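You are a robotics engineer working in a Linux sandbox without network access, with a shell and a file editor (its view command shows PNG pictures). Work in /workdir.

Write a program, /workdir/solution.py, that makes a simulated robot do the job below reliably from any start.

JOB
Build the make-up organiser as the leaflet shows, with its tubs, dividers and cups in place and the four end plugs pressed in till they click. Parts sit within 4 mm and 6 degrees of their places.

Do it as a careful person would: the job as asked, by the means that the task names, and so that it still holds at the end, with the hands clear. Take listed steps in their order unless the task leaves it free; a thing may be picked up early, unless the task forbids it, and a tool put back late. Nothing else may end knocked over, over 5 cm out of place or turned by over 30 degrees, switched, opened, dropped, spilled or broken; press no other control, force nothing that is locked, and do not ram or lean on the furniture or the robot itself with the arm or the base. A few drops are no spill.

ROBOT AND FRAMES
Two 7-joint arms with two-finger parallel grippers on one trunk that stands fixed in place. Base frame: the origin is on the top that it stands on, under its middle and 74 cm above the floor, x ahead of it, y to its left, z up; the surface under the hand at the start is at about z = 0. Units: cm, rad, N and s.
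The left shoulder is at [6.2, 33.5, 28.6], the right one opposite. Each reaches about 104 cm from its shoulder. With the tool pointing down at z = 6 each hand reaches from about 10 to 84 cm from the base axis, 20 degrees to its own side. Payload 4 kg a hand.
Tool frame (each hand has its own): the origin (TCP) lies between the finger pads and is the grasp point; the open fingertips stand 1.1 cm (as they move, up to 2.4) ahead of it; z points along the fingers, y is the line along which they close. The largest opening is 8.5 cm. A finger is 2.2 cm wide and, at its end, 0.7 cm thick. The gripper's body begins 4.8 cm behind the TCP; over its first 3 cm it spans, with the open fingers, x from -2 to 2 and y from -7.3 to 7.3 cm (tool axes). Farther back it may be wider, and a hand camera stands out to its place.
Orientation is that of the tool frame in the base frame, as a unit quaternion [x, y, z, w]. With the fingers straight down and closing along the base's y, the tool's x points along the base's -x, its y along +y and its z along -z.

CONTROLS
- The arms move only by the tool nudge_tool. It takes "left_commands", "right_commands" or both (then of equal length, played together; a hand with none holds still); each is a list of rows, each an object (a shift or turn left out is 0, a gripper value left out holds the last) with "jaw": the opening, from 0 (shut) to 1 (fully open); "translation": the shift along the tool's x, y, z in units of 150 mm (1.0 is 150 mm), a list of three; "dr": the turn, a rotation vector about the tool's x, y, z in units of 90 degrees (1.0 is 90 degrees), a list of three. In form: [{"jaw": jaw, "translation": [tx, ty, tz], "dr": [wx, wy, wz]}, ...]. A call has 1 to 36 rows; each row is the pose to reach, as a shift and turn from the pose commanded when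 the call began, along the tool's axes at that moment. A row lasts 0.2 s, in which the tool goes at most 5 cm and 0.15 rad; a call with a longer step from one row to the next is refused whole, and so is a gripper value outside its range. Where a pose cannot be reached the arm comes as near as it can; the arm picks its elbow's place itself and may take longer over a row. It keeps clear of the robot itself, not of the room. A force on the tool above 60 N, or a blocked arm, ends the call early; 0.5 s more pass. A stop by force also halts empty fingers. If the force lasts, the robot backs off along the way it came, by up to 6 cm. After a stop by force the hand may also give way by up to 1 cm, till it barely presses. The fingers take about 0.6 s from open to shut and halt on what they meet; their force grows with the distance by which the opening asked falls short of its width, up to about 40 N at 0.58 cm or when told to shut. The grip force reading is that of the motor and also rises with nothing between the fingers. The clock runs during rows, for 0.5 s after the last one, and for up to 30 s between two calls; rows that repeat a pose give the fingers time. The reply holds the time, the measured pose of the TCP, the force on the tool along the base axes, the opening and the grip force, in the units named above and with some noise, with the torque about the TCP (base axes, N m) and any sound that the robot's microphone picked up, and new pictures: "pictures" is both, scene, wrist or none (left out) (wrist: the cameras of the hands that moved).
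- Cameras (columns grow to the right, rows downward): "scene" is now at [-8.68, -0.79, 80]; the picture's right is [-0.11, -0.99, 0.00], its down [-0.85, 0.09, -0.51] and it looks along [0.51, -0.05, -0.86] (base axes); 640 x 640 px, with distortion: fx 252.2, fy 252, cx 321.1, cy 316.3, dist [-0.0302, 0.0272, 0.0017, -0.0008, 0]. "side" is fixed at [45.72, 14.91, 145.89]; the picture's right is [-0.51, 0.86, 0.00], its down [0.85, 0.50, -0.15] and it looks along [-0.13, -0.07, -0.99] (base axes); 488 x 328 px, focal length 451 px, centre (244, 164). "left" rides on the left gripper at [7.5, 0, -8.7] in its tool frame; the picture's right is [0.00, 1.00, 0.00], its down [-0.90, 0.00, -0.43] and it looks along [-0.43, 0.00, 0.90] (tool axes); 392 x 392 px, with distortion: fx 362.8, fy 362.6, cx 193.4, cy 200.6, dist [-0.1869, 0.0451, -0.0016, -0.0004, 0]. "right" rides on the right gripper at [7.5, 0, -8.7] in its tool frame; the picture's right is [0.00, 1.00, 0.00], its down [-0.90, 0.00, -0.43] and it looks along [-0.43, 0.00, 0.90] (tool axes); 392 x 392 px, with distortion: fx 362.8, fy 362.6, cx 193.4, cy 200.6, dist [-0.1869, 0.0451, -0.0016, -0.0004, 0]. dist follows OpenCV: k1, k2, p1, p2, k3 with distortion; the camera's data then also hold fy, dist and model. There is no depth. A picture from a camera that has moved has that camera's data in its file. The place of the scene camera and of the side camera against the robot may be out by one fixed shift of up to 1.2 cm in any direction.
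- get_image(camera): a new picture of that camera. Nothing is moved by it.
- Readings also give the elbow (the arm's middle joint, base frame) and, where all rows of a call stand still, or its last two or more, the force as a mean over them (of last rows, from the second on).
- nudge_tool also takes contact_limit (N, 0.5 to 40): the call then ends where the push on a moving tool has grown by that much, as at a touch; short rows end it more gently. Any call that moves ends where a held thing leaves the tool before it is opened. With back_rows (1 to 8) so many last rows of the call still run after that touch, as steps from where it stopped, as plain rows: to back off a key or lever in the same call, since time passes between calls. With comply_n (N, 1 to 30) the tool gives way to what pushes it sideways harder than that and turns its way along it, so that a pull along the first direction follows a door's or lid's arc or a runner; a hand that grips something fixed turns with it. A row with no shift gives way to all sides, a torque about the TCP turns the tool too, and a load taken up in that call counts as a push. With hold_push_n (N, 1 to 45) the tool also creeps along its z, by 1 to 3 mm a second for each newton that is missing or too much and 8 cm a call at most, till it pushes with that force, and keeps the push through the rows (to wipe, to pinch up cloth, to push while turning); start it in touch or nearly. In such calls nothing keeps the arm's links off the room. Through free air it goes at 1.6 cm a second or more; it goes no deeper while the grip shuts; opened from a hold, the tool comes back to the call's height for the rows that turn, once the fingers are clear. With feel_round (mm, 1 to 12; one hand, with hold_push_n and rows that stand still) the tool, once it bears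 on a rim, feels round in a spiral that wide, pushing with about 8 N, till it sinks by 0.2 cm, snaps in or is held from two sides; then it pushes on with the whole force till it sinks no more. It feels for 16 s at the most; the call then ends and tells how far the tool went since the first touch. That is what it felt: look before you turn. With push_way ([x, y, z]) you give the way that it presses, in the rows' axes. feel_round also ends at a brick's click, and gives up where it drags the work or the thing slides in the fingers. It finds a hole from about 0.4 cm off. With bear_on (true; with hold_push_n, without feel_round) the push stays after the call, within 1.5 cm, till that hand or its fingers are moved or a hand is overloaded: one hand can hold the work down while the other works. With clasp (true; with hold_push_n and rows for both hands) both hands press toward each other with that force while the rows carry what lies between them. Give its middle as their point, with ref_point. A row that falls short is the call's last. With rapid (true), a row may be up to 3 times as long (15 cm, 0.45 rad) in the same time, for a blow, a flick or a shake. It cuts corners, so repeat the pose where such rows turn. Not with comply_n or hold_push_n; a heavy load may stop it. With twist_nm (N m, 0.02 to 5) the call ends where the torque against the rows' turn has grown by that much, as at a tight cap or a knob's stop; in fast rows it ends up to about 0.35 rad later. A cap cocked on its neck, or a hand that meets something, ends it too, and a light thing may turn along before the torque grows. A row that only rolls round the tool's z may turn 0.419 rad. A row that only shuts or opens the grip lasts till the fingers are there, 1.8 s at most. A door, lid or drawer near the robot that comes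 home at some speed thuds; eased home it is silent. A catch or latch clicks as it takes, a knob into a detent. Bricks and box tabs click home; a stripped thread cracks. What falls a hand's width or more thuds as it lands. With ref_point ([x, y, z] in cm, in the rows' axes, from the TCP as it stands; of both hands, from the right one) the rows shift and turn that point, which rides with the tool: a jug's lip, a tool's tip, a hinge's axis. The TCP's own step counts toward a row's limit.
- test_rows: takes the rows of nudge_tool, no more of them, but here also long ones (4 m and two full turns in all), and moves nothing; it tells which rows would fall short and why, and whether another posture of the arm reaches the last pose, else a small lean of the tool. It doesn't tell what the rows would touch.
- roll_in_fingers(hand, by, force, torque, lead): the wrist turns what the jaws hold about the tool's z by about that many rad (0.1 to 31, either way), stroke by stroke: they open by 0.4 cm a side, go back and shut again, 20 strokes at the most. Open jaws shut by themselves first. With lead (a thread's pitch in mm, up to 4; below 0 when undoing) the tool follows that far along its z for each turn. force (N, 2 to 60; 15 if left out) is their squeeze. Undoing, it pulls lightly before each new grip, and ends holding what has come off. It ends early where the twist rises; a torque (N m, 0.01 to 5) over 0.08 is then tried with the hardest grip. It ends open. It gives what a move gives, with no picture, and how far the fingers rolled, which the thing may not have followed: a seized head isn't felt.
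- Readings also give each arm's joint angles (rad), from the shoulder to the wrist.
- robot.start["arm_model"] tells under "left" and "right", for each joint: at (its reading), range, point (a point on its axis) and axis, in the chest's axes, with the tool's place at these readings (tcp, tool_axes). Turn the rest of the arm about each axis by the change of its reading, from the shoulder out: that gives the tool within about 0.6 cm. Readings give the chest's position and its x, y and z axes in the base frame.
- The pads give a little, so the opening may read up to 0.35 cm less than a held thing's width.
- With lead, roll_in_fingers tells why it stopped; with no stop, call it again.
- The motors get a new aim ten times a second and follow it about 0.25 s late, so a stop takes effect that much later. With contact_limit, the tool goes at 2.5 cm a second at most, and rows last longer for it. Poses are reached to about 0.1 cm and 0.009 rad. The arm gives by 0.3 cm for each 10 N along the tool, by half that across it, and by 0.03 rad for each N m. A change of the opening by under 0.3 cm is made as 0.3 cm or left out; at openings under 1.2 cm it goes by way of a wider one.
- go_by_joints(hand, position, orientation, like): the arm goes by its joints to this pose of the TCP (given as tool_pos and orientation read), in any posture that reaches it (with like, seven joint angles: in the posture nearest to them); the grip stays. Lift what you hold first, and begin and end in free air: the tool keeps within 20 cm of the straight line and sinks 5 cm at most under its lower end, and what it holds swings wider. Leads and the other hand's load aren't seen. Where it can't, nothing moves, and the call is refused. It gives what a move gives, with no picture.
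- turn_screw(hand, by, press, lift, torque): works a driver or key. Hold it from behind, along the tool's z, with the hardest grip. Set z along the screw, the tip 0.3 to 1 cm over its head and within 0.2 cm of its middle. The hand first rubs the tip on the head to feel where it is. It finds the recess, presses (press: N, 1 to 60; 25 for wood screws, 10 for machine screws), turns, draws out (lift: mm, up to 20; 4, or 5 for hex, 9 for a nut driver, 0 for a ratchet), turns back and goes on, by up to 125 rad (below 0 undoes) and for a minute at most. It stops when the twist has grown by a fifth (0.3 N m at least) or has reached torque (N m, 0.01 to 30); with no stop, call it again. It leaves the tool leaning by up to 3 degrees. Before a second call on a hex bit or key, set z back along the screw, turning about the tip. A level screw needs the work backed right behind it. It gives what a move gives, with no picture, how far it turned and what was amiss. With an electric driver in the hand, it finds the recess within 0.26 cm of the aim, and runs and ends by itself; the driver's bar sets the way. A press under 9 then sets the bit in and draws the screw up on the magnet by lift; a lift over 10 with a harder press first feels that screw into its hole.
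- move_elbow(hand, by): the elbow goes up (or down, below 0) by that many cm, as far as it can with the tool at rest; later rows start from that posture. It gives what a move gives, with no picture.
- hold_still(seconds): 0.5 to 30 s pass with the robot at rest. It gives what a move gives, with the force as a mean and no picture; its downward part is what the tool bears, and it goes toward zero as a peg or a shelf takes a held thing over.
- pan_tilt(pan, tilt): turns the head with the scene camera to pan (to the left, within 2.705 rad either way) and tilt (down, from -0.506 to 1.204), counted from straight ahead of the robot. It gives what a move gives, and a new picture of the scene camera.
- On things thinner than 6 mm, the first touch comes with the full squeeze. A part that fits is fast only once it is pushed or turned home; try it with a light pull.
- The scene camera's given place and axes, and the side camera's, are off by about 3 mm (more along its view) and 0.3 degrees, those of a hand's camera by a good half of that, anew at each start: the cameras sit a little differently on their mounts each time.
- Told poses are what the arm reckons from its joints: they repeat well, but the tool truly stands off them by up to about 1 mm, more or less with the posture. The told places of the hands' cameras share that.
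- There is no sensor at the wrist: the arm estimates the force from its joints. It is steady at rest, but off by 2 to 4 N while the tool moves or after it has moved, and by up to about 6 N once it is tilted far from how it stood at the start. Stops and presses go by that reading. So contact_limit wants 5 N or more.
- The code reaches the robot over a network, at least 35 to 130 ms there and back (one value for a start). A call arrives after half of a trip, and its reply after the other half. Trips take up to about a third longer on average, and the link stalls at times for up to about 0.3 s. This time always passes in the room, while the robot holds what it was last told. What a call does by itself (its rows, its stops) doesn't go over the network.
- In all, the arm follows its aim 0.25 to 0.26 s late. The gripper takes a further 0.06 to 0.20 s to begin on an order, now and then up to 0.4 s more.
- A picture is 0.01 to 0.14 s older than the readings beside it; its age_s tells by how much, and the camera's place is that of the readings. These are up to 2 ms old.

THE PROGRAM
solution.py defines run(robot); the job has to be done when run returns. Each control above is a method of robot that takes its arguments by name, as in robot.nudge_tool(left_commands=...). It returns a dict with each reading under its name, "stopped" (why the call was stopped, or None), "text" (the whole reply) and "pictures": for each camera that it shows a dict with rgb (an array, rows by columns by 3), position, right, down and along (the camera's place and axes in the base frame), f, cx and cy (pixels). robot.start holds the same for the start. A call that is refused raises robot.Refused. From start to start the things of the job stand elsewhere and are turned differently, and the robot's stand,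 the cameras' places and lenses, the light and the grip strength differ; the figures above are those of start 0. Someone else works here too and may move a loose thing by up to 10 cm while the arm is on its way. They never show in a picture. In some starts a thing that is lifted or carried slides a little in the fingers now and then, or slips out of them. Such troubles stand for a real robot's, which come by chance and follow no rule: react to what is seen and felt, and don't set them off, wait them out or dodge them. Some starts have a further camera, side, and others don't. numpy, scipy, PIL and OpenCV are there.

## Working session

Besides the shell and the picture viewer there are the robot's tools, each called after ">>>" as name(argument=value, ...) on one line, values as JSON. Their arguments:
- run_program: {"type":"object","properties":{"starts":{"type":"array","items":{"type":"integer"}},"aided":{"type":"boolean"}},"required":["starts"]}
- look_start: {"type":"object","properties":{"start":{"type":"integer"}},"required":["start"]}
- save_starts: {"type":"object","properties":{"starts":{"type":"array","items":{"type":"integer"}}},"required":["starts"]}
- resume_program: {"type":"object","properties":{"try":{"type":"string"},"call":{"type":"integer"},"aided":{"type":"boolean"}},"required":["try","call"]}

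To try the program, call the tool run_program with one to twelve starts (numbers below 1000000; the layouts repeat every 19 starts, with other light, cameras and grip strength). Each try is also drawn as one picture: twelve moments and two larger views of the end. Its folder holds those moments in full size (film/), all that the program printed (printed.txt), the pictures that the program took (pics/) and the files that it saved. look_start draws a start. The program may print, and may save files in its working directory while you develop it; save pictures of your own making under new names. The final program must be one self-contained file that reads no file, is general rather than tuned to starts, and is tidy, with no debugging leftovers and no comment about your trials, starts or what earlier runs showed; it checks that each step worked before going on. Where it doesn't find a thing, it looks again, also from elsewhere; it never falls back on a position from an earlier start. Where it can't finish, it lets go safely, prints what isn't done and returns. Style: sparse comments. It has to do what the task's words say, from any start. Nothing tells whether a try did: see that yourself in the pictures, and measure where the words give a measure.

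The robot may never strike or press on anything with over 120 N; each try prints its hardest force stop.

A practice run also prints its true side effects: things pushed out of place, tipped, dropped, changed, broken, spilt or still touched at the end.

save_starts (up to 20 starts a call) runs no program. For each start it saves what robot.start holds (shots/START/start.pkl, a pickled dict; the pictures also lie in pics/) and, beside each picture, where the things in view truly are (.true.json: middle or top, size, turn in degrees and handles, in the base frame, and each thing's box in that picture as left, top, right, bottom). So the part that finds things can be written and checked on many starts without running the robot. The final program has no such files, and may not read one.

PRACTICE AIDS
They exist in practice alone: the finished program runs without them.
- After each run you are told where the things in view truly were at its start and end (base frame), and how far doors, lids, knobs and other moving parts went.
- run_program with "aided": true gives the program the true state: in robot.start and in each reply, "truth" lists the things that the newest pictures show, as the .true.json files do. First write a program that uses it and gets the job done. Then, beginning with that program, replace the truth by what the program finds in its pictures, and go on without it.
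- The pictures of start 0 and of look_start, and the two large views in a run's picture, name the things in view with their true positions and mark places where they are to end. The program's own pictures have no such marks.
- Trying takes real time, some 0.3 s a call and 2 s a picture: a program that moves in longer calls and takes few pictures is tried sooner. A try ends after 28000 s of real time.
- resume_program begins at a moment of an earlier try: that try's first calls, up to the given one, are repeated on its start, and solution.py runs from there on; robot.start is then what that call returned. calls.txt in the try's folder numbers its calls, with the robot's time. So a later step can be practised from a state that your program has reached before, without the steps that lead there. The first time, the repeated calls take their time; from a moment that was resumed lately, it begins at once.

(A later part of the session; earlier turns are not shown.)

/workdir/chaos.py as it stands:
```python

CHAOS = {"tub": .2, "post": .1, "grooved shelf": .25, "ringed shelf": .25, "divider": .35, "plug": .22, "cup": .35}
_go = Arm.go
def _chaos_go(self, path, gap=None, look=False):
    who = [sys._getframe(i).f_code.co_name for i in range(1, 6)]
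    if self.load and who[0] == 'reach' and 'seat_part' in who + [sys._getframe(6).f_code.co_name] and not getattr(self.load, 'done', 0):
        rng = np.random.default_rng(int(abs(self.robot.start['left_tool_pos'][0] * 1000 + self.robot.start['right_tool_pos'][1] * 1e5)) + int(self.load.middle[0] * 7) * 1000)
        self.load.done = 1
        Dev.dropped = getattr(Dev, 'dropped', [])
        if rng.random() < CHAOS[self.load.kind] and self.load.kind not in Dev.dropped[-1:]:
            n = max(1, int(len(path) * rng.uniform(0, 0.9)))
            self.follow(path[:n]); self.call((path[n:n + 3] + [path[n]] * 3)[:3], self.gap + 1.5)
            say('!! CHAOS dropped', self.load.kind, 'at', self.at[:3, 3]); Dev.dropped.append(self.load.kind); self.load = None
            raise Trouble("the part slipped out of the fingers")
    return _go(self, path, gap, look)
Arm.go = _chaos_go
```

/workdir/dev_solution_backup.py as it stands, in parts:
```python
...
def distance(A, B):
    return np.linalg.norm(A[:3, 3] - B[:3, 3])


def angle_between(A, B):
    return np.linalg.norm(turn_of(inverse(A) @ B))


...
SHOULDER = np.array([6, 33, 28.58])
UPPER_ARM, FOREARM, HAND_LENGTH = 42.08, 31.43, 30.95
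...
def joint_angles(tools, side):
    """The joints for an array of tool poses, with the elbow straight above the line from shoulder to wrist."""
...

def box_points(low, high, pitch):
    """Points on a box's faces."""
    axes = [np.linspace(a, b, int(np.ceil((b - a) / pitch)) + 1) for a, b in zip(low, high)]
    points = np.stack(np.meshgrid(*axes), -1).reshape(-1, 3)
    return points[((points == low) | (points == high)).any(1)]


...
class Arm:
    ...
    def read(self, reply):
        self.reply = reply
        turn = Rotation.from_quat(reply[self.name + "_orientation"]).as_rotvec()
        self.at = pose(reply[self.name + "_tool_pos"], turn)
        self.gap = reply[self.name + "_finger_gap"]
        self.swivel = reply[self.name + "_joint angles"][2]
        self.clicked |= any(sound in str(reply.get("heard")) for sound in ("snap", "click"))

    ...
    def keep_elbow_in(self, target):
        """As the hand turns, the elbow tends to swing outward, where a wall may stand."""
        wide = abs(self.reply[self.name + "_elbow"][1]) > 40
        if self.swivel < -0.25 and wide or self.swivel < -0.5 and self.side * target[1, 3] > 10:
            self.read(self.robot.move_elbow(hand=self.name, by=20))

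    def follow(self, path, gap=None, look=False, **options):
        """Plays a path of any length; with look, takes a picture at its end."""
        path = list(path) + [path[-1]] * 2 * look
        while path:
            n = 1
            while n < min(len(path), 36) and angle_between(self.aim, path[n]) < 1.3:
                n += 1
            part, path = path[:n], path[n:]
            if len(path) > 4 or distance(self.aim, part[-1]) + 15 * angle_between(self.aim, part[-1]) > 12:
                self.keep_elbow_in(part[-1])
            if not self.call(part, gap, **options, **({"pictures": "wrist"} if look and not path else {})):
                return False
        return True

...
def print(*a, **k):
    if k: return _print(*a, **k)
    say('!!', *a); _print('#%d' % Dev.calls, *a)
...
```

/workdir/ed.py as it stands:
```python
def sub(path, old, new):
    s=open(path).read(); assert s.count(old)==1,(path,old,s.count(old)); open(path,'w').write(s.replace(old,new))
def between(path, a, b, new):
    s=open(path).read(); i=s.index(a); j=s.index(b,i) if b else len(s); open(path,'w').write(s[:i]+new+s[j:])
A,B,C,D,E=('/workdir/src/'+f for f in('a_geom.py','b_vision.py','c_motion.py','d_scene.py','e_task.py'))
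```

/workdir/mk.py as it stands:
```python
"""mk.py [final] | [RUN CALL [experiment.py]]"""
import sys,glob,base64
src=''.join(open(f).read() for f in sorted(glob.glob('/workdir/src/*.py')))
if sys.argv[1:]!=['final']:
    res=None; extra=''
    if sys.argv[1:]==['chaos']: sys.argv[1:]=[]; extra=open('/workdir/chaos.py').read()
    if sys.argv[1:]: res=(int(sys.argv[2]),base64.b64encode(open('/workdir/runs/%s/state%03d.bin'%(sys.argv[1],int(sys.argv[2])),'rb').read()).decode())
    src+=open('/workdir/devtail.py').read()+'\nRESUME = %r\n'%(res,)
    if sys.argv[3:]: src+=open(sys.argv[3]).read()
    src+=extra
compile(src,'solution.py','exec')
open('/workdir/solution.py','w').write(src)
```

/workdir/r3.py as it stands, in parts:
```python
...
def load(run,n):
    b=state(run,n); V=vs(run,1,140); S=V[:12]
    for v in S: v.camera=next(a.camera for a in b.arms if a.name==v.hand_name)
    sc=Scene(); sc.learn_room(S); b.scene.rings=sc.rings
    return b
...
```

View /workdir/v/x.png

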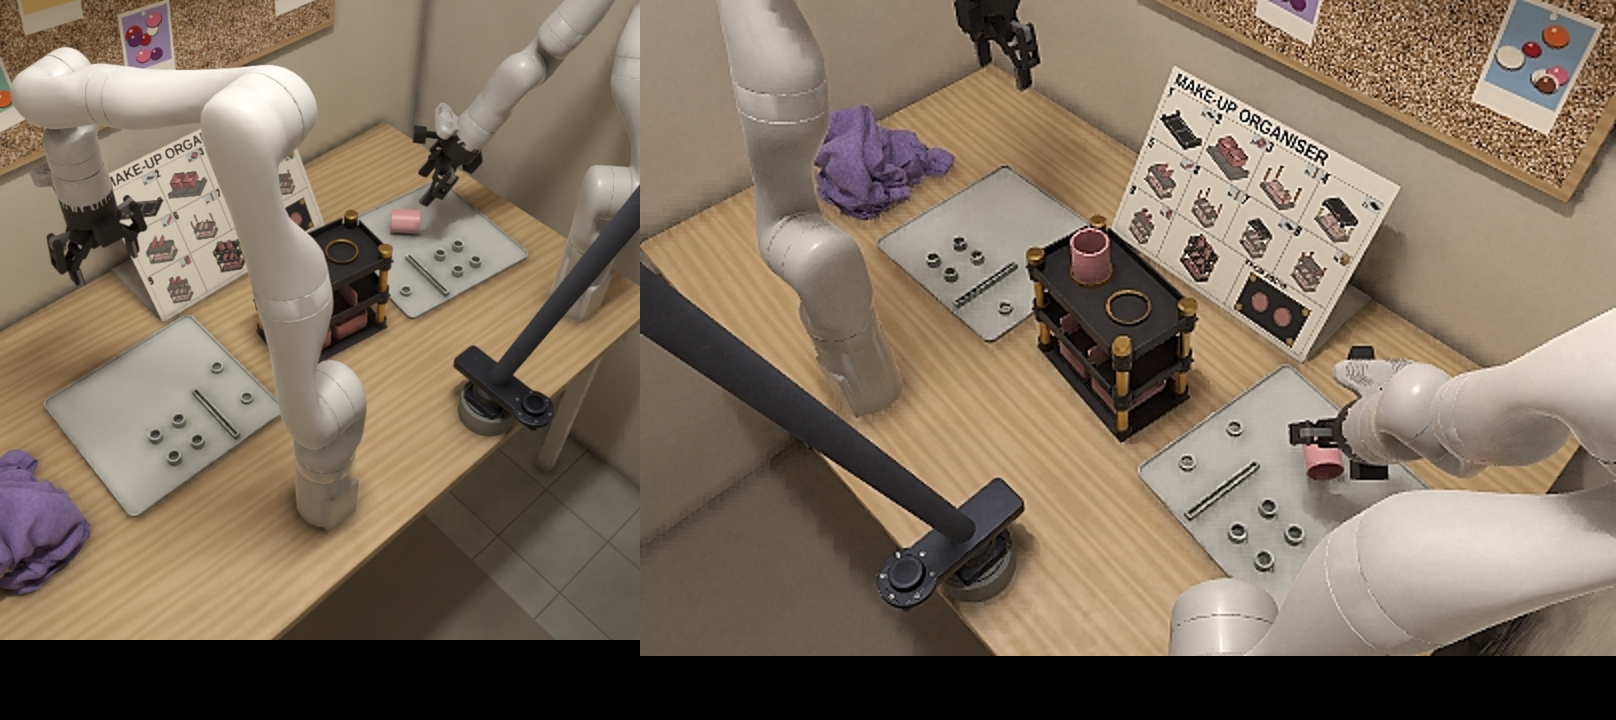

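```bash
cd /workdir && cat devtail.py; cat lg.sh; sed -n 1,12p runs/036_start64/log.txt | cut -c1-300
```

```text
# ================================================================ dev only
import pickle, time, base64, zlib, traceback, sys, io
np.set_printoptions(precision=2, suppress=True, linewidth=200)
class Dev:
    calls = 0; views = 0; log = open('log.txt', 'w'); t0 = time.time(); robot = None
def say(*a):
    _print(*a, file=Dev.log, flush=True)
class Spy:
    def __init__(s, robot): s._r = robot; s.start = robot.start; s.Refused = robot.Refused
    def __getattr__(s, name):
        def f(**kw):
            Dev.calls += 1
            try: r = getattr(s._r, name)(**kw)
            except s._r.Refused as e:
                say('  #%d %s REFUSED %s' % (Dev.calls, name, e)); raise
            if name == 'get_image': return r
            h = kw.get('hand') or ('left' if 'left_commands' in kw else 'right')
            opts = {k: v for k, v in kw.items() if not k.endswith('commands') and k not in ('push_way', 'pictures', 'hand', 'position', 'orientation', 'like')}
            extra = {k: v for k, v in r.items() if not k.startswith('stopped in') and not k.startswith(('left', 'right', 'chest', 'head')) and k not in ('t', 'text', 'pictures', 'truth', 'hardest press of base, trunk or arm so far', 'stops so far') and v}
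            say('  #%d %.0f/%.0fs %s %s n%d %s at %s F %s gap %.2f q3 %.1f %s' % (Dev.calls, r['t'], time.time() - Dev.t0, name[:5], h[0], len(kw.get(h + '_commands', [])), opts or '', np.array(r[h + '_tool_pos']), np.array(r[h + '_ft_force']).round(0), r[h + '_finger_gap'], r[h + '_joint angles'][2], extra or ''))
            Dev.last = r
            return r
        return f
_view_init = View.__init__
def _vi(self, reply, hand, camera, *a):
    _view_init(self, reply, hand, camera, *a); self.n = Dev.calls
    p = dict(reply['pictures'][hand])
    pickle.dump((p, {k: v for k, v in reply.items() if k != 'pictures'}, hand, camera.mount, camera.cast), open('x%03d.pkl' % Dev.calls, 'wb'))
View.__init__ = _vi
_fit = fit
Dev.fits = []
def fit(shape, guess, views, spread, search=(), frame=None, cover=()):
    T, s = _fit(shape, guess, views, spread, search, frame, cover)
    who = sys._getframe(1).f_code.co_name
    if who not in ('settle', 'seat_by_fingers') and (who != 'check_grip' or spread[2] < .1):
        F = pose(apply(guess, shape.middle)) if frame is None else frame
        D = inverse(F) @ T @ inverse(guess) @ F
        say('    fit%d %s v%s d %s r %s s %.2f at %s' % (len(Dev.fits), who, [v.n for v in views], D[:3, 3], (turn_of(D) / DEG).round(1), s, T[:3, 3]))
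        Dev.fits.append(([v.n for v in views], dict(shape.__dict__), guess, T, [(dict(c.__dict__), U) for c, U in cover or []]))
    return T, s
def _note(self, *a):
    say('   ', *a)
Builder.note = _note
class Pick(pickle.Pickler):
    def persistent_id(s, o):
        if isinstance(o, Spy): return 'robot'
        if isinstance(o, type) and o.__name__ in globals() and globals()[o.__name__] is o and o.__name__ != 'Rotation': return 'class ' + o.__name__
        if isinstance(o, Shape):
            for k in SHAPES:
                if SHAPES[k] is o: return 'shape ' + k
        if isinstance(o, dict) and 'pictures' in o: return 'reply'
class Unpick(pickle.Unpickler):
    def persistent_load(s, i):
        return Dev.robot if i == 'robot' else Dev.robot.start if i == 'reply' else globals()[i[6:]] if i.startswith('class') else SHAPES[i[6:]]
def save_state(b):
    f = io.BytesIO(); Pick(f).dump(b); open('state%03d.bin' % Dev.calls, 'wb').write(zlib.compress(f.getvalue()))
_advance = Builder.advance
def _ad(self, seats):
    save_state(self); say('== %s after call %d' % (seats[0].kind, Dev.calls)); return _advance(self, seats)
Builder.advance = _ad
_recover = Builder.recover
def _re(self):
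    save_state(self); say('== recover after call %d' % Dev.calls); return _recover(self)
Builder.recover = _re
def tl(T): return round(np.sign(-T[2, 0]) * np.arccos(-T[2, 2] * .99999) / DEG)
def ps(p): return '%s%d%s%s' % (p.kind[:3], 100 * p.score, p.middle.round(1), '' if p.pose[2, 2] > .999 else '/%.0f' % (np.arccos(max(-1, p.pose[2, 2])) / DEG))
_grab = Builder.grab
def _gr(self, arm, part, G, opening, *a):
    say('   job', arm.name, ps(part), 'tilt', tl(part.pose @ G), 'in part', tl(G), 'open %.1f' % opening, sys._getframe(1).f_code.co_name); return _grab(self, arm, part, G, opening, *a)
Builder.grab = _gr
_discover = Scene.discover
def _di(self, views, platform=None, close_to=None):
    old = list(self.parts); r = _discover(self, views, platform, close_to); new = [p for p in self.parts if p not in old]
    say('   found v%s-%s on %s:' % (views[0].n if views else '', views[-1].n if views else '', platform and platform.kind), ' '.join(map(ps, new)) if len(new) < 9 else len(new), 'DOUBT', ' '.join(map(ps, r[:4])), 'MISSING', [k for k in STOCK if self.missing(k)]); return r
Scene.discover = _di
_call = Arm.call
Dev.errs = []
def _ca(self, path, gap=None, **o):
    a = self.aim; r = _call(self, path, gap, **o)
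    Dev.errs.append((Dev.calls, self.name, a, path[-1], self.at, r, list(o), self.reply[self.name + '_joint angles'])); return r
Arm.call = _ca
_print = print
def print(*a, **k):
    if k: return _print(*a, **k)
    say('!!', *a); _print('#%d' % Dev.calls, *a)
def resume(b):
    b.troubles = b.in_a_row = 0
    if not b.scene.built or globals().get('RESURVEY') or not b.attempt(b.work):
        while b.in_a_row < 3 and not b.attempt(b.recover, b.survey, b.work): pass
    b.attempt(b.recover); print('built', len(b.scene.built))
_run = run
def run(robot):
    Dev.robot = Spy(robot); Dev.t0 = time.time()
    try:
        if RESUME:
            Dev.calls = RESUME[0]
            b = Unpick(io.BytesIO(zlib.decompress(base64.b64decode(RESUME[1])))).load()
            for a in b.arms: a.read(Dev.robot.start); a.home = Arm(Dev.robot, a.name, a.side).home
            b.scene.__dict__.setdefault('racks', [])
            for p in b.scene.parts: p.__dict__.setdefault('pressed', p.__dict__.setdefault('clicked', p in b.scene.built))
            (globals().get('experiment') or resume)(b)
        else:
            _run(Dev.robot)
    except Exception:
        say(traceback.format_exc()); _print(traceback.format_exc()[-200:])
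    pickle.dump(Dev.fits, open('fits.pkl', 'wb')); pickle.dump(Dev.errs, open('errs.pkl', 'wb'))
    print('calls', Dev.calls, 'real %.0f s' % (time.time() - Dev.t0))
#!/bin/bash
# lg.sh RUN from to  (by call numbers)
awk -v a=$2 -v b=$3 '/^  #/{n=substr($1,2)+0} n>=a&&n<=b' /workdir/runs/$1/log.txt | sed -E 's/\{"(left|right) joints allow[^}]*\}//; s/, "(left|right) joints allow[^]]*\]//; s/the force on the tool changed by as much as was asked[^"]*/touch/; s/stopped in row/row/; s/ nudge//; s/,? ?.hardest press of base[^}]*//; s/\{\}//; s/.contact_limit.: /lim/; s/.stopped.: //; s/ \((left|right) hand\)//; s/\b0\./\./g; s/ +/ /g; s/\[ /[/g' | cut -c1-${4:-200}
  #1 2/1s nudge l n5  at [44.81 30.64 36.99] F [ 1.  3. -1.] gap 8.53 q3 -0.7 
  #2 3/2s nudge r n4  at [ 44.66 -11.03  37.03] F [ 1. -1.  1.] gap 8.53 q3 -0.6 
  #3 12/7s go_by l n0  at [41.95 33.01 36.94] F [0. 4. 1.] gap 8.53 q3 -0.0 
  #4 14/9s nudge l n6  at [45.06 43.07 32.07] F [-1.  2. -1.] gap 8.53 q3 0.1 
  #5 22/13s go_by r n0  at [ 42.   -32.96  37.05] F [ 1. -0. -0.] gap 8.53 q3 -0.0 
  #6 24/14s nudge r n6  at [ 44.96 -43.08  31.93] F [1. 0. 1.] gap 8.53 q3 0.1 
== recover after call 6
  #7 28/17s nudge l n17  at [33.21 41.38 34.49] F [ 1.  2. -1.] gap 8.53 q3 -0.1 
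  #8 30/19s nudge l n9  at [29.98 41.   35.02] F [-0.  3. -1.] gap 8.53 q3 -0.3 
  #9 33/21s nudge l n10  at [48.04 41.97 34.96] F [-0.  2.  1.] gap 8.53 q3 -0.3 
  #10 36/24s nudge l n11  at [45.96 22.99 35.06] F [1. 4. 1.] gap 8.53 q3 -0.3 
  #11 39/26s nudge l n10  at [41.98  5.04 35.04] F [-0.  4.  0.] gap 8.53 q3 -0.4 
```

```bash
cd /workdir && cat > el.py <<'E'
import pickle, glob, numpy as np, sys
exec(''.join(open(f).read() for f in sorted(glob.glob('src/*.py'))))
np.set_printoptions(precision=2, suppress=True, linewidth=200)
rows=[]
for f in sorted(glob.glob('runs/0[23]*/errs.pkl')):
    try: E=pickle.load(open(f,'rb'))
    except Exception as e: continue
    prev={}
    for n,name,a,b,at,ok,o,q in E:
        side=1 if name=='left' else -1
        ey=33.5+UPPER_ARM*np.sin(q[1])*np.sin(-q[0])
        p=prev.get(name)
        rows.append((f.split('/')[1],n,name,ey,q,p,a,b,ok))
        prev[name]=(n,ey,q)
R=[r for r in rows if r[2]=='right']
print(len(R), np.percentile([r[3] for r in R],[50,90,99,99.9,100]))
L=[r for r in rows if r[2]=='left']
print(len(L), np.percentile([r[3] for r in L],[50,90,99,99.9,100]))
for r in sorted(R,key=lambda r:-r[3])[:45]:
    print(r[0],r[1],'ey %.1f'%r[3],np.array(r[4]),'prev',r[5] and (r[5][0],round(r[5][1],1),round(r[5][2][2],2)),r[6][:3,3].round(),r[7][:3,3].round(),'ang %.2f'%angle_between(r[6],r[7]),r[8])
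E
python el.py; grep -l "blocked" runs/*/printed.txt runs/*/log.txt 2>/dev/null
```

```text
5503 [26.27 35.05 41.57 51.48 54.78]
6309 [28.46 36.28 44.41 47.69 48.3 ]
034_start46 2 ey 54.8 [ 2.09 -0.62  1.36  1.55  0.61  1.71  2.47] prev None [ 43. -34.  27.] [ 43. -34.  37.] ang 0.00 True
034_start54 3 ey 53.0 [-0.9   0.63 -1.69  1.47  0.64  1.72  2.44] prev None [ 44. -32.  29.] [ 44. -32.  37.] ang 0.00 True
027_start20 351 ey 51.9 [-0.52  1.06 -0.53  1.68 -0.5   0.71  2.19] prev (350, np.float64(51.6), -0.53) [ 54. -21.   4.] [ 54. -21.   2.] ang 0.01 False
027_start20 352 ey 51.9 [-0.52  1.06 -0.53  1.68 -0.5   0.71  2.19] prev (351, np.float64(51.9), -0.53) [ 54. -21.   3.] [ 54. -21.   3.] ang 0.00 True
031_start34 406 ey 51.7 [-0.79  0.65 -1.08  2.1   0.22  0.56  1.11] prev (405, np.float64(32.0), -0.61) [ 42. -12.  24.] [ 42. -21.  14.] ang 1.27 False
027_start20 350 ey 51.6 [-0.52  1.03 -0.53  1.69 -0.48  0.72  2.16] prev (348, np.float64(46.6), -0.83) [ 48. -16.  11.] [ 54. -21.   4.] ang 0.33 True
034_start57 2 ey 51.4 [-0.81  0.63 -1.62  1.42  0.64  1.72  2.42] prev None [ 45. -30.  26.] [ 45. -30.  37.] ang 0.00 True
027_start20 353 ey 51.2 [-0.53  0.98 -0.53  1.69 -0.5   0.76  2.14] prev (352, np.float64(51.9), -0.53) [ 54. -21.   3.] [ 54. -21.   6.] ang 0.00 True
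031_start38 2 ey 50.9 [-0.79  0.62 -1.6   1.42  0.63  1.71  2.42] prev None [ 45. -30.  27.] [ 45. -30.  37.] ang 0.00 True
034_start49 3 ey 50.1 [-0.81  0.57 -1.54  1.42  0.57  1.68  2.5 ] prev None [ 45. -31.  33.] [ 45. -31.  37.] ang 0.00 True
031_start35 2 ey 49.7 [-0.79  0.57 -1.52  1.41  0.58  1.68  2.48] prev None [ 45. -30.  32.] [ 45. -30.  37.] ang 0.00 True
031_start34 443 ey 49.6 [-0.53  0.85 -0.66  2.14 -0.17  0.29  1.75] prev (442, np.float64(48.8), -0.69) [ 43. -20.   7.] [ 43. -20.   3.] ang 0.00 True
031_start34 444 ey 49.6 [-0.53  0.85 -0.66  2.14 -0.17  0.29  1.75] prev (443, np.float64(49.6), -0.66) [ 43. -20.   3.] [ 43. -20.   3.] ang 0.00 True
031_start34 445 ey 49.1 [-0.55  0.79 -0.68  2.13 -0.18  0.34  1.73] prev (444, np.float64(49.6), -0.66) [ 43. -20.   3.] [ 43. -20.   5.] ang 0.00 True
031_start34 442 ey 48.8 [-0.56  0.76 -0.69  2.12 -0.19  0.39  1.74] prev (441, np.float64(47.6), -0.75) [ 42. -21.  14.] [ 43. -20.   7.] ang 0.01 True
031_start34 441 ey 47.6 [-0.65  0.58 -0.75  2.08 -0.25  0.6   1.72] prev (440, np.float64(28.4), -0.23) [ 42. -12.  24.] [ 42. -21.  14.] ang 1.27 True
031_start30 2 ey 46.7 [-0.6   0.59 -1.41  1.33  0.58  1.69  2.44] prev None [ 48. -26.  29.] [ 48. -26.  37.] ang 0.00 True
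027_start20 348 ey 46.6 [-0.46  0.77 -0.83  1.9   0.16  0.59  1.27] prev (347, np.float64(0.2), -0.41) [22.  1.  5.] [ 47. -16.  10.] ang 1.24 True
031_start41 2 ey 46.3 [-0.59  0.58 -1.39  1.32  0.57  1.68  2.45] prev None [ 48. -26.  34.] [ 48. -26.  37.] ang 0.00 True
031_start31 282 ey 46.1 [-0.95  0.38 -1.    1.53  0.32  1.41 -0.07] prev (281, np.float64(41.9), -0.97) [ 45. -39.  33.] [ 45. -43.  32.] ang 0.35 True
036_start64 358 ey 45.4 [-0.43  0.75 -1.23  1.92 -0.25  0.77  1.58] prev (357, np.float64(4.1), -0.47) [15. 11.  5.] [32.  1. 26.] ang 1.22 True
031_start30 57 ey 44.7 [-0.47  0.64 -0.04  2.15  0.29  0.78  0.18] prev (56, np.float64(43.6), -0.05) [ 25. -48.   8.] [ 25. -48.   5.] ang 0.00 True
031_start30 58 ey 44.7 [-0.47  0.64 -0.04  2.15  0.29  0.78  0.18] prev (57, np.float64(44.7), -0.04) [ 25. -48.   5.] [ 25. -48.   5.] ang 0.00 True
034_start49 58 ey 44.4 [-0.45  0.64 -0.02  2.15  0.28  0.78  0.2 ] prev (57, np.float64(44.4), -0.02) [ 25. -48.   5.] [ 25. -48.   5.] ang 0.00 True
034_start49 57 ey 44.4 [-0.45  0.64 -0.02  2.15  0.28  0.78  0.19] prev (56, np.float64(43.3), -0.03) [ 25. -48.   8.] [ 25. -48.   5.] ang 0.00 True
031_start38 107 ey 44.3 [-0.5   0.56 -0.4   2.35  1.14  0.52  0.6 ] prev (106, np.float64(44.1), -0.51) [ 34. -47.   8.] [ 34. -47.   5.] ang 0.00 True
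031_start38 108 ey 44.3 [-0.5   0.56 -0.4   2.35  1.13  0.52  0.61] prev (107, np.float64(44.3), -0.4) [ 34. -47.   5.] [ 34. -47.   5.] ang 0.00 True
031_start38 109 ey 44.2 [-0.56  0.5  -0.47  2.33  1.01  0.57  0.74] prev (108, np.float64(44.3), -0.4) [ 34. -47.   5.] [ 34. -47.   7.] ang 0.00 True
031_start38 106 ey 44.1 [-0.59  0.47 -0.51  2.32  0.95  0.61  0.8 ] prev (105, np.float64(40.7), -0.67) [ 29. -46.  14.] [ 34. -47.   8.] ang 0.00 True
031_start37 97 ey 44.1 [-0.55  0.51 -0.01  2.41 -0.56  0.43 -0.49] prev (96, np.float64(41.0), 0.06) [ 30. -39.   8.] [ 30. -39.   5.] ang 0.00 True
031_start37 98 ey 44.0 [-0.55  0.5  -0.01  2.41 -0.56  0.41 -0.49] prev (97, np.float64(44.1), -0.01) [ 30. -39.   5.] [ 30. -39.   5.] ang 0.00 True
031_start30 59 ey 44.0 [-0.47  0.58 -0.04  2.14  0.27  0.84  0.2 ] prev (58, np.float64(44.7), -0.04) [ 25. -48.   5.] [ 25. -48.   7.] ang 0.00 True
034_start49 59 ey 43.7 [-0.46  0.58 -0.03  2.14  0.26  0.85  0.21] prev (58, np.float64(44.4), -0.02) [ 25. -48.   5.] [ 25. -48.   7.] ang 0.00 True
031_start30 56 ey 43.6 [-0.48  0.55 -0.05  2.13  0.27  0.88  0.21] prev (55, np.float64(40.1), -0.08) [ 27. -44.  13.] [ 25. -48.   8.] ang 0.01 True
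034_start46 66 ey 43.4 [-0.42  0.62  0.2   2.22  0.2   0.69  0.41] prev (65, np.float64(42.0), 0.2) [ 21. -51.   8.] [ 22. -51.   5.] ang 0.00 True
034_start46 67 ey 43.4 [-0.42  0.62  0.2   2.22  0.2   0.69  0.42] prev (66, np.float64(43.4), 0.2) [ 22. -51.   5.] [ 22. -51.   5.] ang 0.00 True
036_start59 48 ey 43.4 [ 1.29 -0.25 -0.12  1.75  0.3   1.52  1.91] prev (47, np.float64(18.5), -0.11) [21. -9. 13.] [ 19. -10.  42.] ang 1.22 True
034_start49 56 ey 43.3 [-0.46  0.55 -0.03  2.13  0.26  0.88  0.23] prev (55, np.float64(40.0), -0.05) [ 27. -45.  13.] [ 25. -48.   8.] ang 0.01 True
031_start30 31 ey 42.8 [-0.47  0.51 -0.96  2.13  0.59  0.79  1.23] prev (30, np.float64(38.2), -0.84) [ 35. -24.  13.] [ 38. -25.  13.] ang 0.37 True
031_start38 267 ey 42.7 [-0.47  0.51  0.14  2.2  -0.3   0.88 -0.14] prev (266, np.float64(40.9), 0.15) [ 27. -40.  13.] [ 27. -40.   9.] ang 0.00 True
031_start38 268 ey 42.7 [-0.47  0.51  0.14  2.2  -0.3   0.88 -0.14] prev (267, np.float64(42.7), 0.14) [ 27. -40.   9.] [ 27. -40.   9.] ang 0.00 True
034_start46 68 ey 42.5 [-0.41  0.56  0.2   2.21  0.21  0.76  0.43] prev (67, np.float64(43.4), 0.2) [ 22. -51.   5.] [ 22. -51.   7.] ang 0.00 True
024_start22 189 ey 42.4 [-0.78  0.3  -0.72  1.54  0.21  1.37  0.05] prev (188, np.float64(39.3), -0.98) [ 38. -29.  25.] [ 45. -43.  32.] ang 0.88 True
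031_start38 291 ey 42.1 [-0.31  0.72 -0.2   1.77  0.21  0.68  1.51] prev (290, np.float64(41.6), -0.21) [ 52. -41.   8.] [ 52. -41.   5.] ang 0.01 True
031_start38 292 ey 42.1 [-0.31  0.72 -0.2   1.77  0.21  0.68  1.51] prev (291, np.float64(42.1), -0.2) [ 52. -41.   5.] [ 52. -41.   5.] ang 0.00 True
runs/006_start1/printed.txt
runs/006_start2/printed.txt
runs/006_start5/printed.txt
runs/006_start6/printed.txt
runs/006_start7/printed.txt
runs/006_start9/printed.txt
runs/007_start12/printed.txt
runs/007_start13/printed.txt
runs/007_start14/printed.txt
runs/007_start15/printed.txt
runs/007_start17/printed.txt
runs/007_start18/printed.txt
runs/014_start4/printed.txt
runs/014_start5/printed.txt
runs/014_start6/printed.txt
runs/019_start20/printed.txt
runs/031_start34/printed.txt
runs/035_start64/printed.txt
runs/014_start2/log.txt
runs/014_start4/log.txt
runs/014_start5/log.txt
runs/014_start6/log.txt
runs/019_start20/log.txt
runs/031_start34/log.txt
```

```bash
cd /workdir && ./lg.sh 031_start34 402 412 220; ./lg.sh 031_start34 438 446 220; grep -h blocked runs/019_start20/log.txt runs/014_start*/log.txt | cut -c1-250; ./lg.sh 027_start20 345 353
```

```text
 #402 1329/1591s r n16 at [43.06 -24.13 18.81] F [-1. -1. 2.] gap 8.52 q3 -.2 
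 #403 1331/1593s r n9 at [42.55 -18.21 13.39] F [. -. 2.] gap 8.52 q3 -.2 
 found v395-403 on None: plu67[42.6 -17.7 1.7]/90 DOUBT MISSING []
== plug after call 403
 #404 1341/1606s r n16 at [42.22 -3.07 32.05] F [1. -2. 3.] gap 8.52 q3 -.4 
 fit87 measure_stack v[404] d [.06 -.05 -.01] r [-. -. -.2] s .77 at [32.76 6.13 16.79]
 job right plu67[42.6 -17.7 1.7]/90 tilt -30 in part 60 open 3.8 pick
 #405 1346/1609s r n20 at [42.37 -12.18 23.76] F [-2. -1. 1.] gap 8.52 q3 -.6 
 #406 1350/1612s r n22 at [42.44 -20.56 14.93] F [1. -2. 1.] gap 8.52 q3 -1.1 {'row 16: the arm was blocked (upper arm on something outside); the commanded pose is now the measured one'}
!! Trouble: the right arm was held up: row 16: the arm was blocked (upper arm on something outside); the commanded pose is now the measured one.
== recover after call 406
 #407 1353/1614s move_ r n0 {'by': 20} at [42.44 -20.57 14.95] F [. -2. 1.] gap 8.52 q3 -.5 
 #408 1357/1617s r n17 at [44.52 -39.11 30.05] F [-1. . 1.] gap 8.52 q3 -.1 
 #409 1359/1618s r n6 at [45.02 -43.01 32.05] F [-1. . .] gap 8.52 q3 -.0 
 #410 1363/1621s l n17 at [33.22 41.38 34.53] F [1. 1. -1.] gap 8.47 q3 -.1 
 #411 1365/1622s l n9 at [29.99 41.02 35.01] F [1. 1. -1.] gap 8.47 q3 -.2 
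 #412 1368/1625s l n10 at [48.01 42.03 34.96] F [1. . -1.] gap 8.47 q3 -.1 
 #438 1457/1698s go_by r n0 at [45.03 -42.97 32.01] F [-1. -1. 2.] gap 8.52 q3 .0 
 #439 1461/1702s r n19 at [42.21 -3.14 32.24] F [. -3. 1.] gap 8.52 q3 -.1 
 fit90 measure_stack v[439] d [.05 -.04 -.01] r [-. -. -.2] s .77 at [32.76 6.13 16.79]
 job right plu62[42.6 -17.8 1.7]/90 tilt -30 in part 60 open 3.8 pick
 #440 1466/1706s r n20 at [42.32 -12.31 23.55] F [. -1. 2.] gap 8.52 q3 -.2 
 #441 1471/1710s r n22 at [42.48 -21.46 13.57] F [. -. 2.] gap 8.52 q3 -.8 
 locate [-.01 -.02 . ] [42.69 -16.5 1.73] .54
 #442 1474/1712s r n9 at [42.52 -20. 6.71] F [. -. 2.] gap 3.84 q3 -.7 
 locate [-. .01 -.01] [42.68 -16.5 1.72] .55
 #443 1477/1714s r n10 {lim8} at [42.56 -19.93 3.28] F [. -. 3.] gap 3.84 q3 -.7 
 #444 1479/1716s r n3 at [42.56 -19.93 3.28] F [. -. 3.] gap 2.44 q3 -.7 
 #445 1480/1717s r n4 at [42.55 -19.94 5.46] F [. -1. .] gap 2.44 q3 -.7 
 #446 1482/1720s move_ r n0 {'by': 20} at [42.58 -19.96 5.47] F [. -1. 2.] gap 2.44 q3 -.4 
  #347 1286/1530s nudge r n31  at [ 50.38 -18.31   6.54] F [-2. -2. -5.] gap 2.48 q3 -0.9 {'stopped': 'stopped in row 24 (right hand): the arm was blocked (upper arm on something outside); the commanded pose is now the measured one'}
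!! Trouble: the right arm was held up: stopped in row 24 (right hand): the arm was blocked (upper arm on something outside); the commanded pose is now the measured one.
  #348 1288/1533s nudge r n9  at [ 50.72 -18.13   6.83] F [-1. -2.  0.] gap 2.48 q3 -0.9 {'stopped': 'stopped in row 3 (right hand): the arm was blocked (upper arm on something outside); the commanded pose is now the measured one'}
!! Trouble: the right arm was held up: stopped in row 3 (right hand): the arm was blocked (upper arm on something outside); the commanded pose is now the measured one.
  #352 1303/1550s nudge r n31  at [ 51.08 -28.09   6.88] F [1. 7. 4.] gap 2.48 q3 -0.7 {'stopped': 'stopped in row 19 (right hand): the arm was blocked (upper arm on something outside); the commanded pose is now the measured one'}
!! Trouble: the right arm was held up: stopped in row 19 (right hand): the arm was blocked (upper arm on something outside); the commanded pose is now the measured one.
  #356 1317/1567s nudge r n31  at [ 51.07 -28.58   6.6 ] F [-0. -1. -0.] gap 2.48 q3 -0.7 {'stopped': 'stopped in row 19 (right hand): the arm was blocked (upper arm on something outside); the commanded pose is now the measured one'}
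!! Trouble: the right arm was held up: stopped in row 19 (right hand): the arm was blocked (upper arm on something outside); the commanded pose is now the measured one.
  #360 1331/1584s nudge r n31  at [ 50.94 -28.66   6.64] F [-0. -2. -4.] gap 2.48 q3 -0.7 {'stopped': 'stopped in row 19 (right hand): the arm was blocked (upper arm on something outside); the commanded pose is now the measured one'}
!! Trouble: the right arm was held up: stopped in row 19 (right hand): the arm was blocked (upper arm on something outside); the commanded pose is now the measured one.
  #364 1345/1601s nudge r n31  at [ 51.2  -28.39   6.62] F [-1. -1. -2.] gap 2.48 q3 -0.7 {'stopped': 'stopped in row 19 (right hand): the arm was blocked (upper arm on something outside); the commanded pose is now the measured one'}
!! Trouble: the right arm was held up: stopped in row 19 (right hand): the arm was blocked (upper arm on something outside); the commanded pose is now the measured one.
  #368 1360/1618s nudge r n31  at [ 51.14 -28.23   6.77] F [-1. -0. -2.] gap 2.48 q3 -0.7 {'stopped': 'stopped in row 19 (right hand): the arm was blocked (upper arm on something outside); the commanded pose is now the measured one'}
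!! Trouble: the right arm was held up: stopped in row 19 (right hand): the arm was blocked (upper arm on something outside); the commanded pose is now the measured one.
  #372 1375/1634s nudge r n31  at [ 50.97 -28.65   6.71] F [-0. -3. -4.] gap 2.48 q3 -0.7 {'stopped': 'stopped in row 19 (right hand): the arm was blocked (upper arm on something outside); the commanded pose is now the measured one'}
!! Trouble: the right arm was held up: stopped in row 19 (right hand): the arm was blocked (upper arm on something outside); the commanded pose is now the measured one.
  #307 938/1410s nudge r n29  at [ 32.25 -38.77  32.75] F [ 1.  1. -1.] gap 6.16 {'stopped': 'stopped in row 23 (right hand): the arm was blocked (upper arm on something outside); the commanded pose is now the measured one', 'hardest press of base, t
  #228 730/1062s nudge r n15  at [ 26.99 -34.33  36.15] F [ 1.  0. -0.] gap 8.48 {'stopped': 'stopped in row 13 (right hand): the arm was blocked (upper arm on something outside); the commanded pose is now the measured one', 'hardest press of base, t
!! Trouble: the right arm was stopped: stopped in row 13 (right hand): the arm was blocked (upper arm on something outside); the commanded pose is now the measured one.
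  #229 732/1065s nudge r n5  at [ 27.31 -36.45  36.79] F [-1. -0. -0.] gap 8.48 {'stopped': 'stopped in row 4 (right hand): the arm was blocked (upper arm on something outside); the commanded pose is now the measured one', 'hardest press of base, tru
  #429 1444/1964s nudge r n24  at [ 28.41 -38.22  36.55] F [-0.  1.  1.] gap 8.53 {'stopped': 'stopped in row 19 (right hand): the arm was blocked (upper arm on something outside); the commanded pose is now the measured one', 'stops so far': 1}
!! Trouble: the right arm was stopped: stopped in row 19 (right hand): the arm was blocked (upper arm on something outside); the commanded pose is now the measured one.
  #430 1446/1966s nudge r n7  at [ 28.26 -38.94  36.73] F [-0. -0. -0.] gap 8.53 {'stopped': 'stopped in row 4 (right hand): the arm was blocked (upper arm on something outside); the commanded pose is now the measured one', 'hardest press of base, tr
  #214 644/955s nudge r n23  at [ 28.1  -41.44  37.19] F [-1.  0. -1.] gap 8.52 {'stopped': 'stopped in row 23 (right hand): the arm was blocked (upper arm on something outside); the commanded pose is now the measured one', 'hardest press of base, tr
!! Trouble: the right arm was stopped: stopped in row 23 (right hand): the arm was blocked (upper arm on something outside); the commanded pose is now the measured one.
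  #228 694/1011s nudge r n24  at [ 28.59 -37.17  36.6 ] F [-1. -0.  0.] gap 8.52 {'stopped': 'stopped in row 18 (right hand): the arm was blocked (upper arm on something outside); the commanded pose is now the measured one', 'hardest press of base, t
!! Trouble: the right arm was stopped: stopped in row 18 (right hand): the arm was blocked (upper arm on something outside); the commanded pose is now the measured one.
  #229 696/1013s nudge r n8  at [ 28.47 -37.8   36.77] F [-1.  1.  0.] gap 8.52 {'stopped': 'stopped in row 4 (right hand): the arm was blocked (upper arm on something outside); the commanded pose is now the measured one', 'hardest press of base, tru
 #345 1274/23s r n10 {lim8} at [22.38 1.24 2.59] F [2. -2. 2.] gap 3.80 q3 -.4 
 #346 1276/25s r n3 at [22.38 1.24 2.59] F [2. -2. 2.] gap 2.48 q3 -.4 
 #347 1277/26s r n4 at [22.43 1.24 4.84] F [2. -2. 3.] gap 2.48 q3 -.4 
 #348 1282/31s r n20 at [47.57 -16.03 10.52] F [-1. 2. .] gap 2.48 q3 -.8 
 #349 1284/33s move_ r n0 {'by': 20} at [47.43 -16.06 10.47] F [-. 1. 1.] gap 2.48 q3 -.4 
 #350 1287/36s r n11 at [54.13 -20.78 3.77] F [-2. 1. -1.] gap 2.48 q3 -.5 
 fit0 check_grip v[350] d [-.06 . -.01] r [.3 -.3 -.3] s .48 at [54.14 -20.74 2.37]
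 grip [.48 .46 .44 .39 .17] [.01 -.05 -.03]
 #351 1289/39s r n10 {lim5} at [54.13 -20.77 2.64] F [-2. 1. 1.] gap 2.48 q3 -.5 {"row 9: touch"}
 #352 1291/40s r n3 at [54.13 -20.76 2.64] F [-2. 2. .] gap 3.76 q3 -.5 
 #353 1292/41s r n4 at [54.15 -20.8 6.19] F [-1. 2. -1.] gap 3.76 q3 -.5 
```

```bash
cd /workdir && cat > el2.py <<'E'
import pickle, glob, numpy as np, sys
exec(''.join(open(f).read() for f in sorted(glob.glob('src/*.py'))))
np.set_printoptions(precision=2, suppress=True, linewidth=200)
rows=[]
EY=lambda q:33.5+UPPER_ARM*np.sin(q[1])*np.sin(-q[0])
for f in sorted(glob.glob('runs/03*/errs.pkl')):
    try: E=pickle.load(open(f,'rb'))
    except Exception as e: continue
    prev={}
    for n,name,a,b,at,ok,o,q in E:
        side=1 if name=='left' else -1
        qn=joint_angles([a,at],side)
        p=prev.get(name)
        if p and p[0]==n-1 and n>8:
            rows.append((side,EY(q),EY(p[1]),EY(qn[1]),EY(qn[0]),angle_between(a,at),distance(a,at),qn[:,5].min(),q[2],p[1][2]))
        prev[name]=(n,q)
R=np.array(rows)
dev=(R[:,1]-R[:,3])-(R[:,2]-R[:,4])
print(len(R))
for lo,hi in ((0,.5),(.5,.7),(.7,.9),(.9,1.2),(1.2,2.2)):
  for a0,a1 in ((0,.1),(.1,.45),(.45,.9),(.9,1.5)):
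    m=(R[:,7]>=lo)&(R[:,7]<hi)&(R[:,5]>=a0)&(R[:,5]<a1)
    if m.any(): print(lo,hi,a0,a1,m.sum(),np.percentile(dev[m],[50,90,99,100]),'ey max %.1f'%R[m,1].max())
m=(R[:,1]>40)&(R[:,1]-R[:,3]>4)&(dev>2)
print(np.c_[R[m],dev[m]])
E
python el2.py
```

```text
10406
0 0.5 0 0.1 42 [0.01 1.08 1.62 1.73] ey max 44.3
0 0.5 0.1 0.45 13 [0.36 0.95 1.42 1.47] ey max 31.3
0 0.5 0.45 0.9 10 [0.29 1.08 1.52 1.57] ey max 35.6
0 0.5 0.9 1.5 57 [0.15 2.79 3.55 4.04] ey max 37.9
0.5 0.7 0 0.1 686 [0.   0.29 1.31 3.45] ey max 49.6
0.5 0.7 0.1 0.45 64 [0.26 1.24 3.1  3.54] ey max 42.8
0.5 0.7 0.45 0.9 64 [0.26 1.85 5.28 5.28] ey max 34.9
0.5 0.7 0.9 1.5 288 [0.15 3.42 5.55 6.8 ] ey max 39.7
0.7 0.9 0 0.1 1915 [-0.    0.25  1.17  4.3 ] ey max 47.5
0.7 0.9 0.1 0.45 108 [0.14 2.24 3.92 4.57] ey max 37.7
0.7 0.9 0.45 0.9 147 [-0.26  2.    4.34  6.03] ey max 39.4
0.7 0.9 0.9 1.5 548 [ 0.72  4.04  6.14 13.3 ] ey max 51.7
0.9 1.2 0 0.1 1875 [-0.01  0.14  0.39  4.22] ey max 44.5
0.9 1.2 0.1 0.45 316 [-0.23  0.91  2.95  5.08] ey max 42.4
0.9 1.2 0.45 0.9 310 [-0.69  2.03  4.41  6.5 ] ey max 41.0
0.9 1.2 0.9 1.5 739 [-0.46  2.73  5.38 16.39] ey max 45.4
1.2 2.2 0 0.1 2021 [-0.02  0.59  4.95 10.88] ey max 38.6
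1.2 2.2 0.1 0.45 442 [-0.81  0.17  2.    3.18] ey max 46.1
1.2 2.2 0.45 0.9 203 [-1.02  0.53  2.47  3.85] ey max 40.1
1.2 2.2 0.9 1.5 558 [-0.98  1.95  3.    3.47] ey max 41.9
[[-1.   42.83 38.2  30.36 29.27  0.38  3.3   0.66 -0.96 -0.84  3.54]
 [-1.   46.13 41.93 35.89 34.28  0.35  4.42  1.27 -1.   -0.97  2.59]
 [-1.   51.69 31.98 34.19 26.24  1.17 12.15  0.74 -1.08 -0.61 11.75]
 [-1.   47.62 28.37 35.52 26.27  1.26 13.53  0.79 -0.75 -0.23 10.  ]
 [-1.   40.87  2.95 27.98  2.48  1.27 29.38  1.07 -0.9  -0.24 12.42]
 [-1.   41.09 39.2  35.67 40.25  1.26  6.    0.87  0.53 -0.11  6.47]
 [ 1.   42.89 41.   37.47 37.92  0.01  7.83  0.74 -0.28 -0.21  2.34]
 [-1.   45.43  4.1  28.07  3.13  1.22 28.61  1.04 -1.23 -0.47 16.39]]
```

```bash
cd /workdir && cat > solution.py <<'E'
def run(robot):
    for by in (20, 20, 20, 3):
        r = robot.move_elbow(hand="right", by=by)
        print(r["right_joint angles"], r["right_elbow"], r["stopped"], [l for l in r["text"].split("\n") if "elbow" in l and not l.startswith(("left_", "right_"))])
E
```

```text
(no output)
```

>>> resume_program(try="035_start64", call=495)

```text
start 64: the program ran to its end; ended at 1549 s after 4 calls; force stops 0; side effects: none; picture: runs/038_start64/film.png
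truly, at the start (base frame, cm): rack base middle [33.2, 9.4, 1.3], turned -98.0 degrees; grooved shelf middle [45.7, 46.5, 2.2], turned -90.0 degrees; ringed shelf middle [47.9, -31.1, 2.0], turned 127.0 degrees; rack post middle [28.2, 42.3, 4.8], turned -90.0 degrees; rack post middle [28.2, 47.1, 4.8], turned -90.0 degrees; rack post middle [33.8, 42.3, 4.8], turned -90.0 degrees; rack post middle [33.8, 47.1, 4.8], turned -90.0 degrees; little tub middle [31.0, 53.7, 2.5], turned -90.0 degrees; brush cup middle [48.5, 30.3, 3.5], turned -90.0 degrees; shelf divider middle [31.0, 36.5, 2.6], turned -90.0 degrees; rack post middle [26.3, -21.3, 4.8], turned -97.0 degrees; rack post middle [25.7, -26.1, 4.8], turned -97.0 degrees; rack post middle [31.8, -22.0, 4.8], turned -97.0 degrees; rack post middle [31.2, -26.8, 4.8], turned -97.0 degrees; little tub middle [27.6, -33.0, 2.5], turned -97.0 degrees; brush cup middle [44.3, -10.7, 3.5], turned -36.0 degrees
truly, at the end (base frame, cm): rack base middle [33.5, 9.3, 1.3], turned -98.0 degrees; grooved shelf middle [33.5, 9.4, 9.6], turned -98.0 degrees; ringed shelf middle [33.5, 9.4, 18.5], turned 82.0 degrees; rack post middle [37.3, -1.1, 5.1], turned 61.0 degrees; rack post middle [40.1, 18.3, 5.1], turned 106.0 degrees; rack post middle [26.8, 0.4, 5.1], turned -44.0 degrees; little tub middle [34.1, 13.5, 2.8], turned -98.0 degrees; brush cup middle [34.1, 13.5, 21.6], turned 83.0 degrees; shelf divider middle [34.1, 12.7, 11.8], turned -98.0 degrees; rack post middle [26.9, 0.4, 13.9], turned -153.0 degrees; rack post middle [37.4, -1.1, 13.9], turned -152.0 degrees; rack post middle [29.7, 19.8, 5.1], turned -135.0 degrees; rack post middle [29.7, 19.8, 13.9], turned 160.0 degrees; little tub middle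 [33.0, 5.3, 2.8], turned -98.0 degrees; brush cup middle [42.8, -22.4, 3.0], turned -45.0 degrees; shelf divider middle [33.0, 6.0, 11.8], turned -98.0 degrees
[-0.616, 0.356, -0.635, 2.445, -1.223, 0.166, 2.025] [17.29, -41.81, 68.09] None []
[-0.429, 0.314, -0.398, 2.45, -1.346, 0.26, 2.149] [17.4, -38.92, 68.72] None []
[-0.431, 0.314, -0.4, 2.45, -1.346, 0.258, 2.149] [17.4, -38.92, 68.72] None []
[-0.431, 0.314, -0.4, 2.45, -1.346, 0.258, 2.149] [17.4, -38.92, 68.72] None []
```

```bash
cd /workdir && cat > p1.py <<'E'
from ed import *
sub(C, '''def box_points(low, high, pitch):''', '''def elbow_may_swing(tools, side):
    """Per tool pose, whether the elbow stands far out with the wrist nearly straight, so that a turn swings it fast."""
    q = joint_angles(tools, side)
    return (SHOULDER[1] - UPPER_ARM * np.sin(q[:, 1]) * np.sin(q[:, 0]) > 24) & (q[:, 5] < 1.1)


def box_points(low, high, pitch):''')
sub(C, '''        wide = abs(self.reply[self.name + "_elbow"][1]) > 40
        if self.swivel < -0.25 and wide or self.swivel < -0.5 and self.side * target[1, 3] > 10:
            self.read(self.robot.move_elbow(hand=self.name, by=20))
''', '''        for _ in range(2):
            wide = abs(self.reply[self.name + "_elbow"][1]) > 37
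            if self.swivel < -0.3 and wide or self.swivel < -0.5 and self.side * target[1, 3] > 10:
                self.read(self.robot.move_elbow(hand=self.name, by=20))
''')
sub(C, '''            n = 1
            while n < min(len(path), 36) and angle_between(self.aim, path[n]) < 1.3:
''', '''            n, widest = 1, np.where(elbow_may_swing(path[:36], self.side), 0.45, 1.3)
            while n < len(widest) and angle_between(self.aim, path[n]) < widest[n]:
''')
sub(C, "distance(self.aim, part[-1]) + 15 * angle_between", "distance(self.aim, part[-1]) + 40 * angle_between")
sub('/workdir/devtail.py', "b.scene.__dict__.setdefault('racks', [])", "b.scene.__dict__.setdefault('racks', []); b.scene.__dict__.setdefault('rings', [])")
sub('/workdir/devtail.py', "q3 %.1f %s' % (", "q3 %.1f ey %.0f %s' % (")
sub('/workdir/devtail.py', "r[h + '_joint angles'][2], extra or ''))", "r[h + '_joint angles'][2], abs(r[h + '_elbow'][1]), extra or ''))")
E
python p1.py; awk 'length>120' src/*.py; ls runs/031_start34/state4*; python mk.py 031_start34 403
```

```text
runs/031_start34/state403.bin
runs/031_start34/state406.bin
runs/031_start34/state435.bin
runs/031_start34/state459.bin
runs/031_start34/state470.bin
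runs/031_start34/state484.bin
```

>>> resume_program(try="031_start34", call=403)

```text
start 34: the program ran to its end; ended at 1481 s after 60 calls; force stops 0; side effects: none; picture: runs/039_start34/film.png
truly, at the start (base frame, cm): rack base middle [32.7, 6.5, 1.3], turned -90.0 degrees; grooved shelf middle [40.7, 46.5, 2.2], turned -90.0 degrees; ringed shelf middle [43.3, -30.1, 2.0], turned -73.0 degrees; rack post middle [23.2, 42.3, 4.8], turned -90.0 degrees; rack post middle [23.2, 47.1, 4.8], turned -90.0 degrees; rack post middle [28.8, 42.3, 4.8], turned -90.0 degrees; rack post middle [28.8, 47.1, 4.8], turned -90.0 degrees; little tub middle [26.0, 53.7, 2.5], turned -90.0 degrees; brush cup middle [44.4, 23.6, 3.0], turned -67.0 degrees; shelf divider middle [26.0, 36.5, 2.6], turned -90.0 degrees; rack post middle [21.8, -22.6, 4.8], turned -93.0 degrees; rack post middle [21.6, -27.4, 4.8], turned -93.0 degrees; rack post middle [27.4, -22.8, 4.8], turned -93.0 degrees; rack post middle [27.2, -27.6, 4.8], turned -93.0 degrees; little tub middle [24.0, -34.1, 2.5], turned -93.0 degrees; brush cup middle [42.6, -11.5, 3.5], turned -93.0 degrees
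truly, at the end (base frame, cm): rack base middle [32.7, 6.3, 1.3], turned -90.0 degrees; grooved shelf middle [32.7, 6.3, 9.6], turned 90.0 degrees; ringed shelf middle [32.8, 6.2, 18.5], turned -90.0 degrees; rack post middle [27.5, -3.6, 13.9], turned -121.0 degrees; rack post middle [38.0, 16.1, 13.9], turned 152.0 degrees; rack post middle [38.1, -3.5, 5.1], turned -125.0 degrees; rack post middle [27.4, 16.0, 13.9], turned 150.0 degrees; little tub middle [32.7, 10.3, 2.8], turned -90.0 degrees; brush cup middle [32.9, 2.0, 21.6], turned -64.0 degrees; shelf divider middle [32.8, 2.8, 11.8], turned -90.0 degrees; rack post middle [37.9, 16.1, 5.1], turned 166.0 degrees; rack post middle [38.1, -3.5, 13.9], turned -132.0 degrees; rack post middle [27.4, 16.0, 5.1], turned -168.0 degrees; rack post middle [27.5, -3.6, 5.1], turned -114.0 degrees; little tub middle [32.6, 2.2, 2.8], turned -90.0 degrees; brush cup middle [32.8, 10.4, 21.6], turned -104.0 degrees
#463 built 21
#463 calls 463 real 168 s
```

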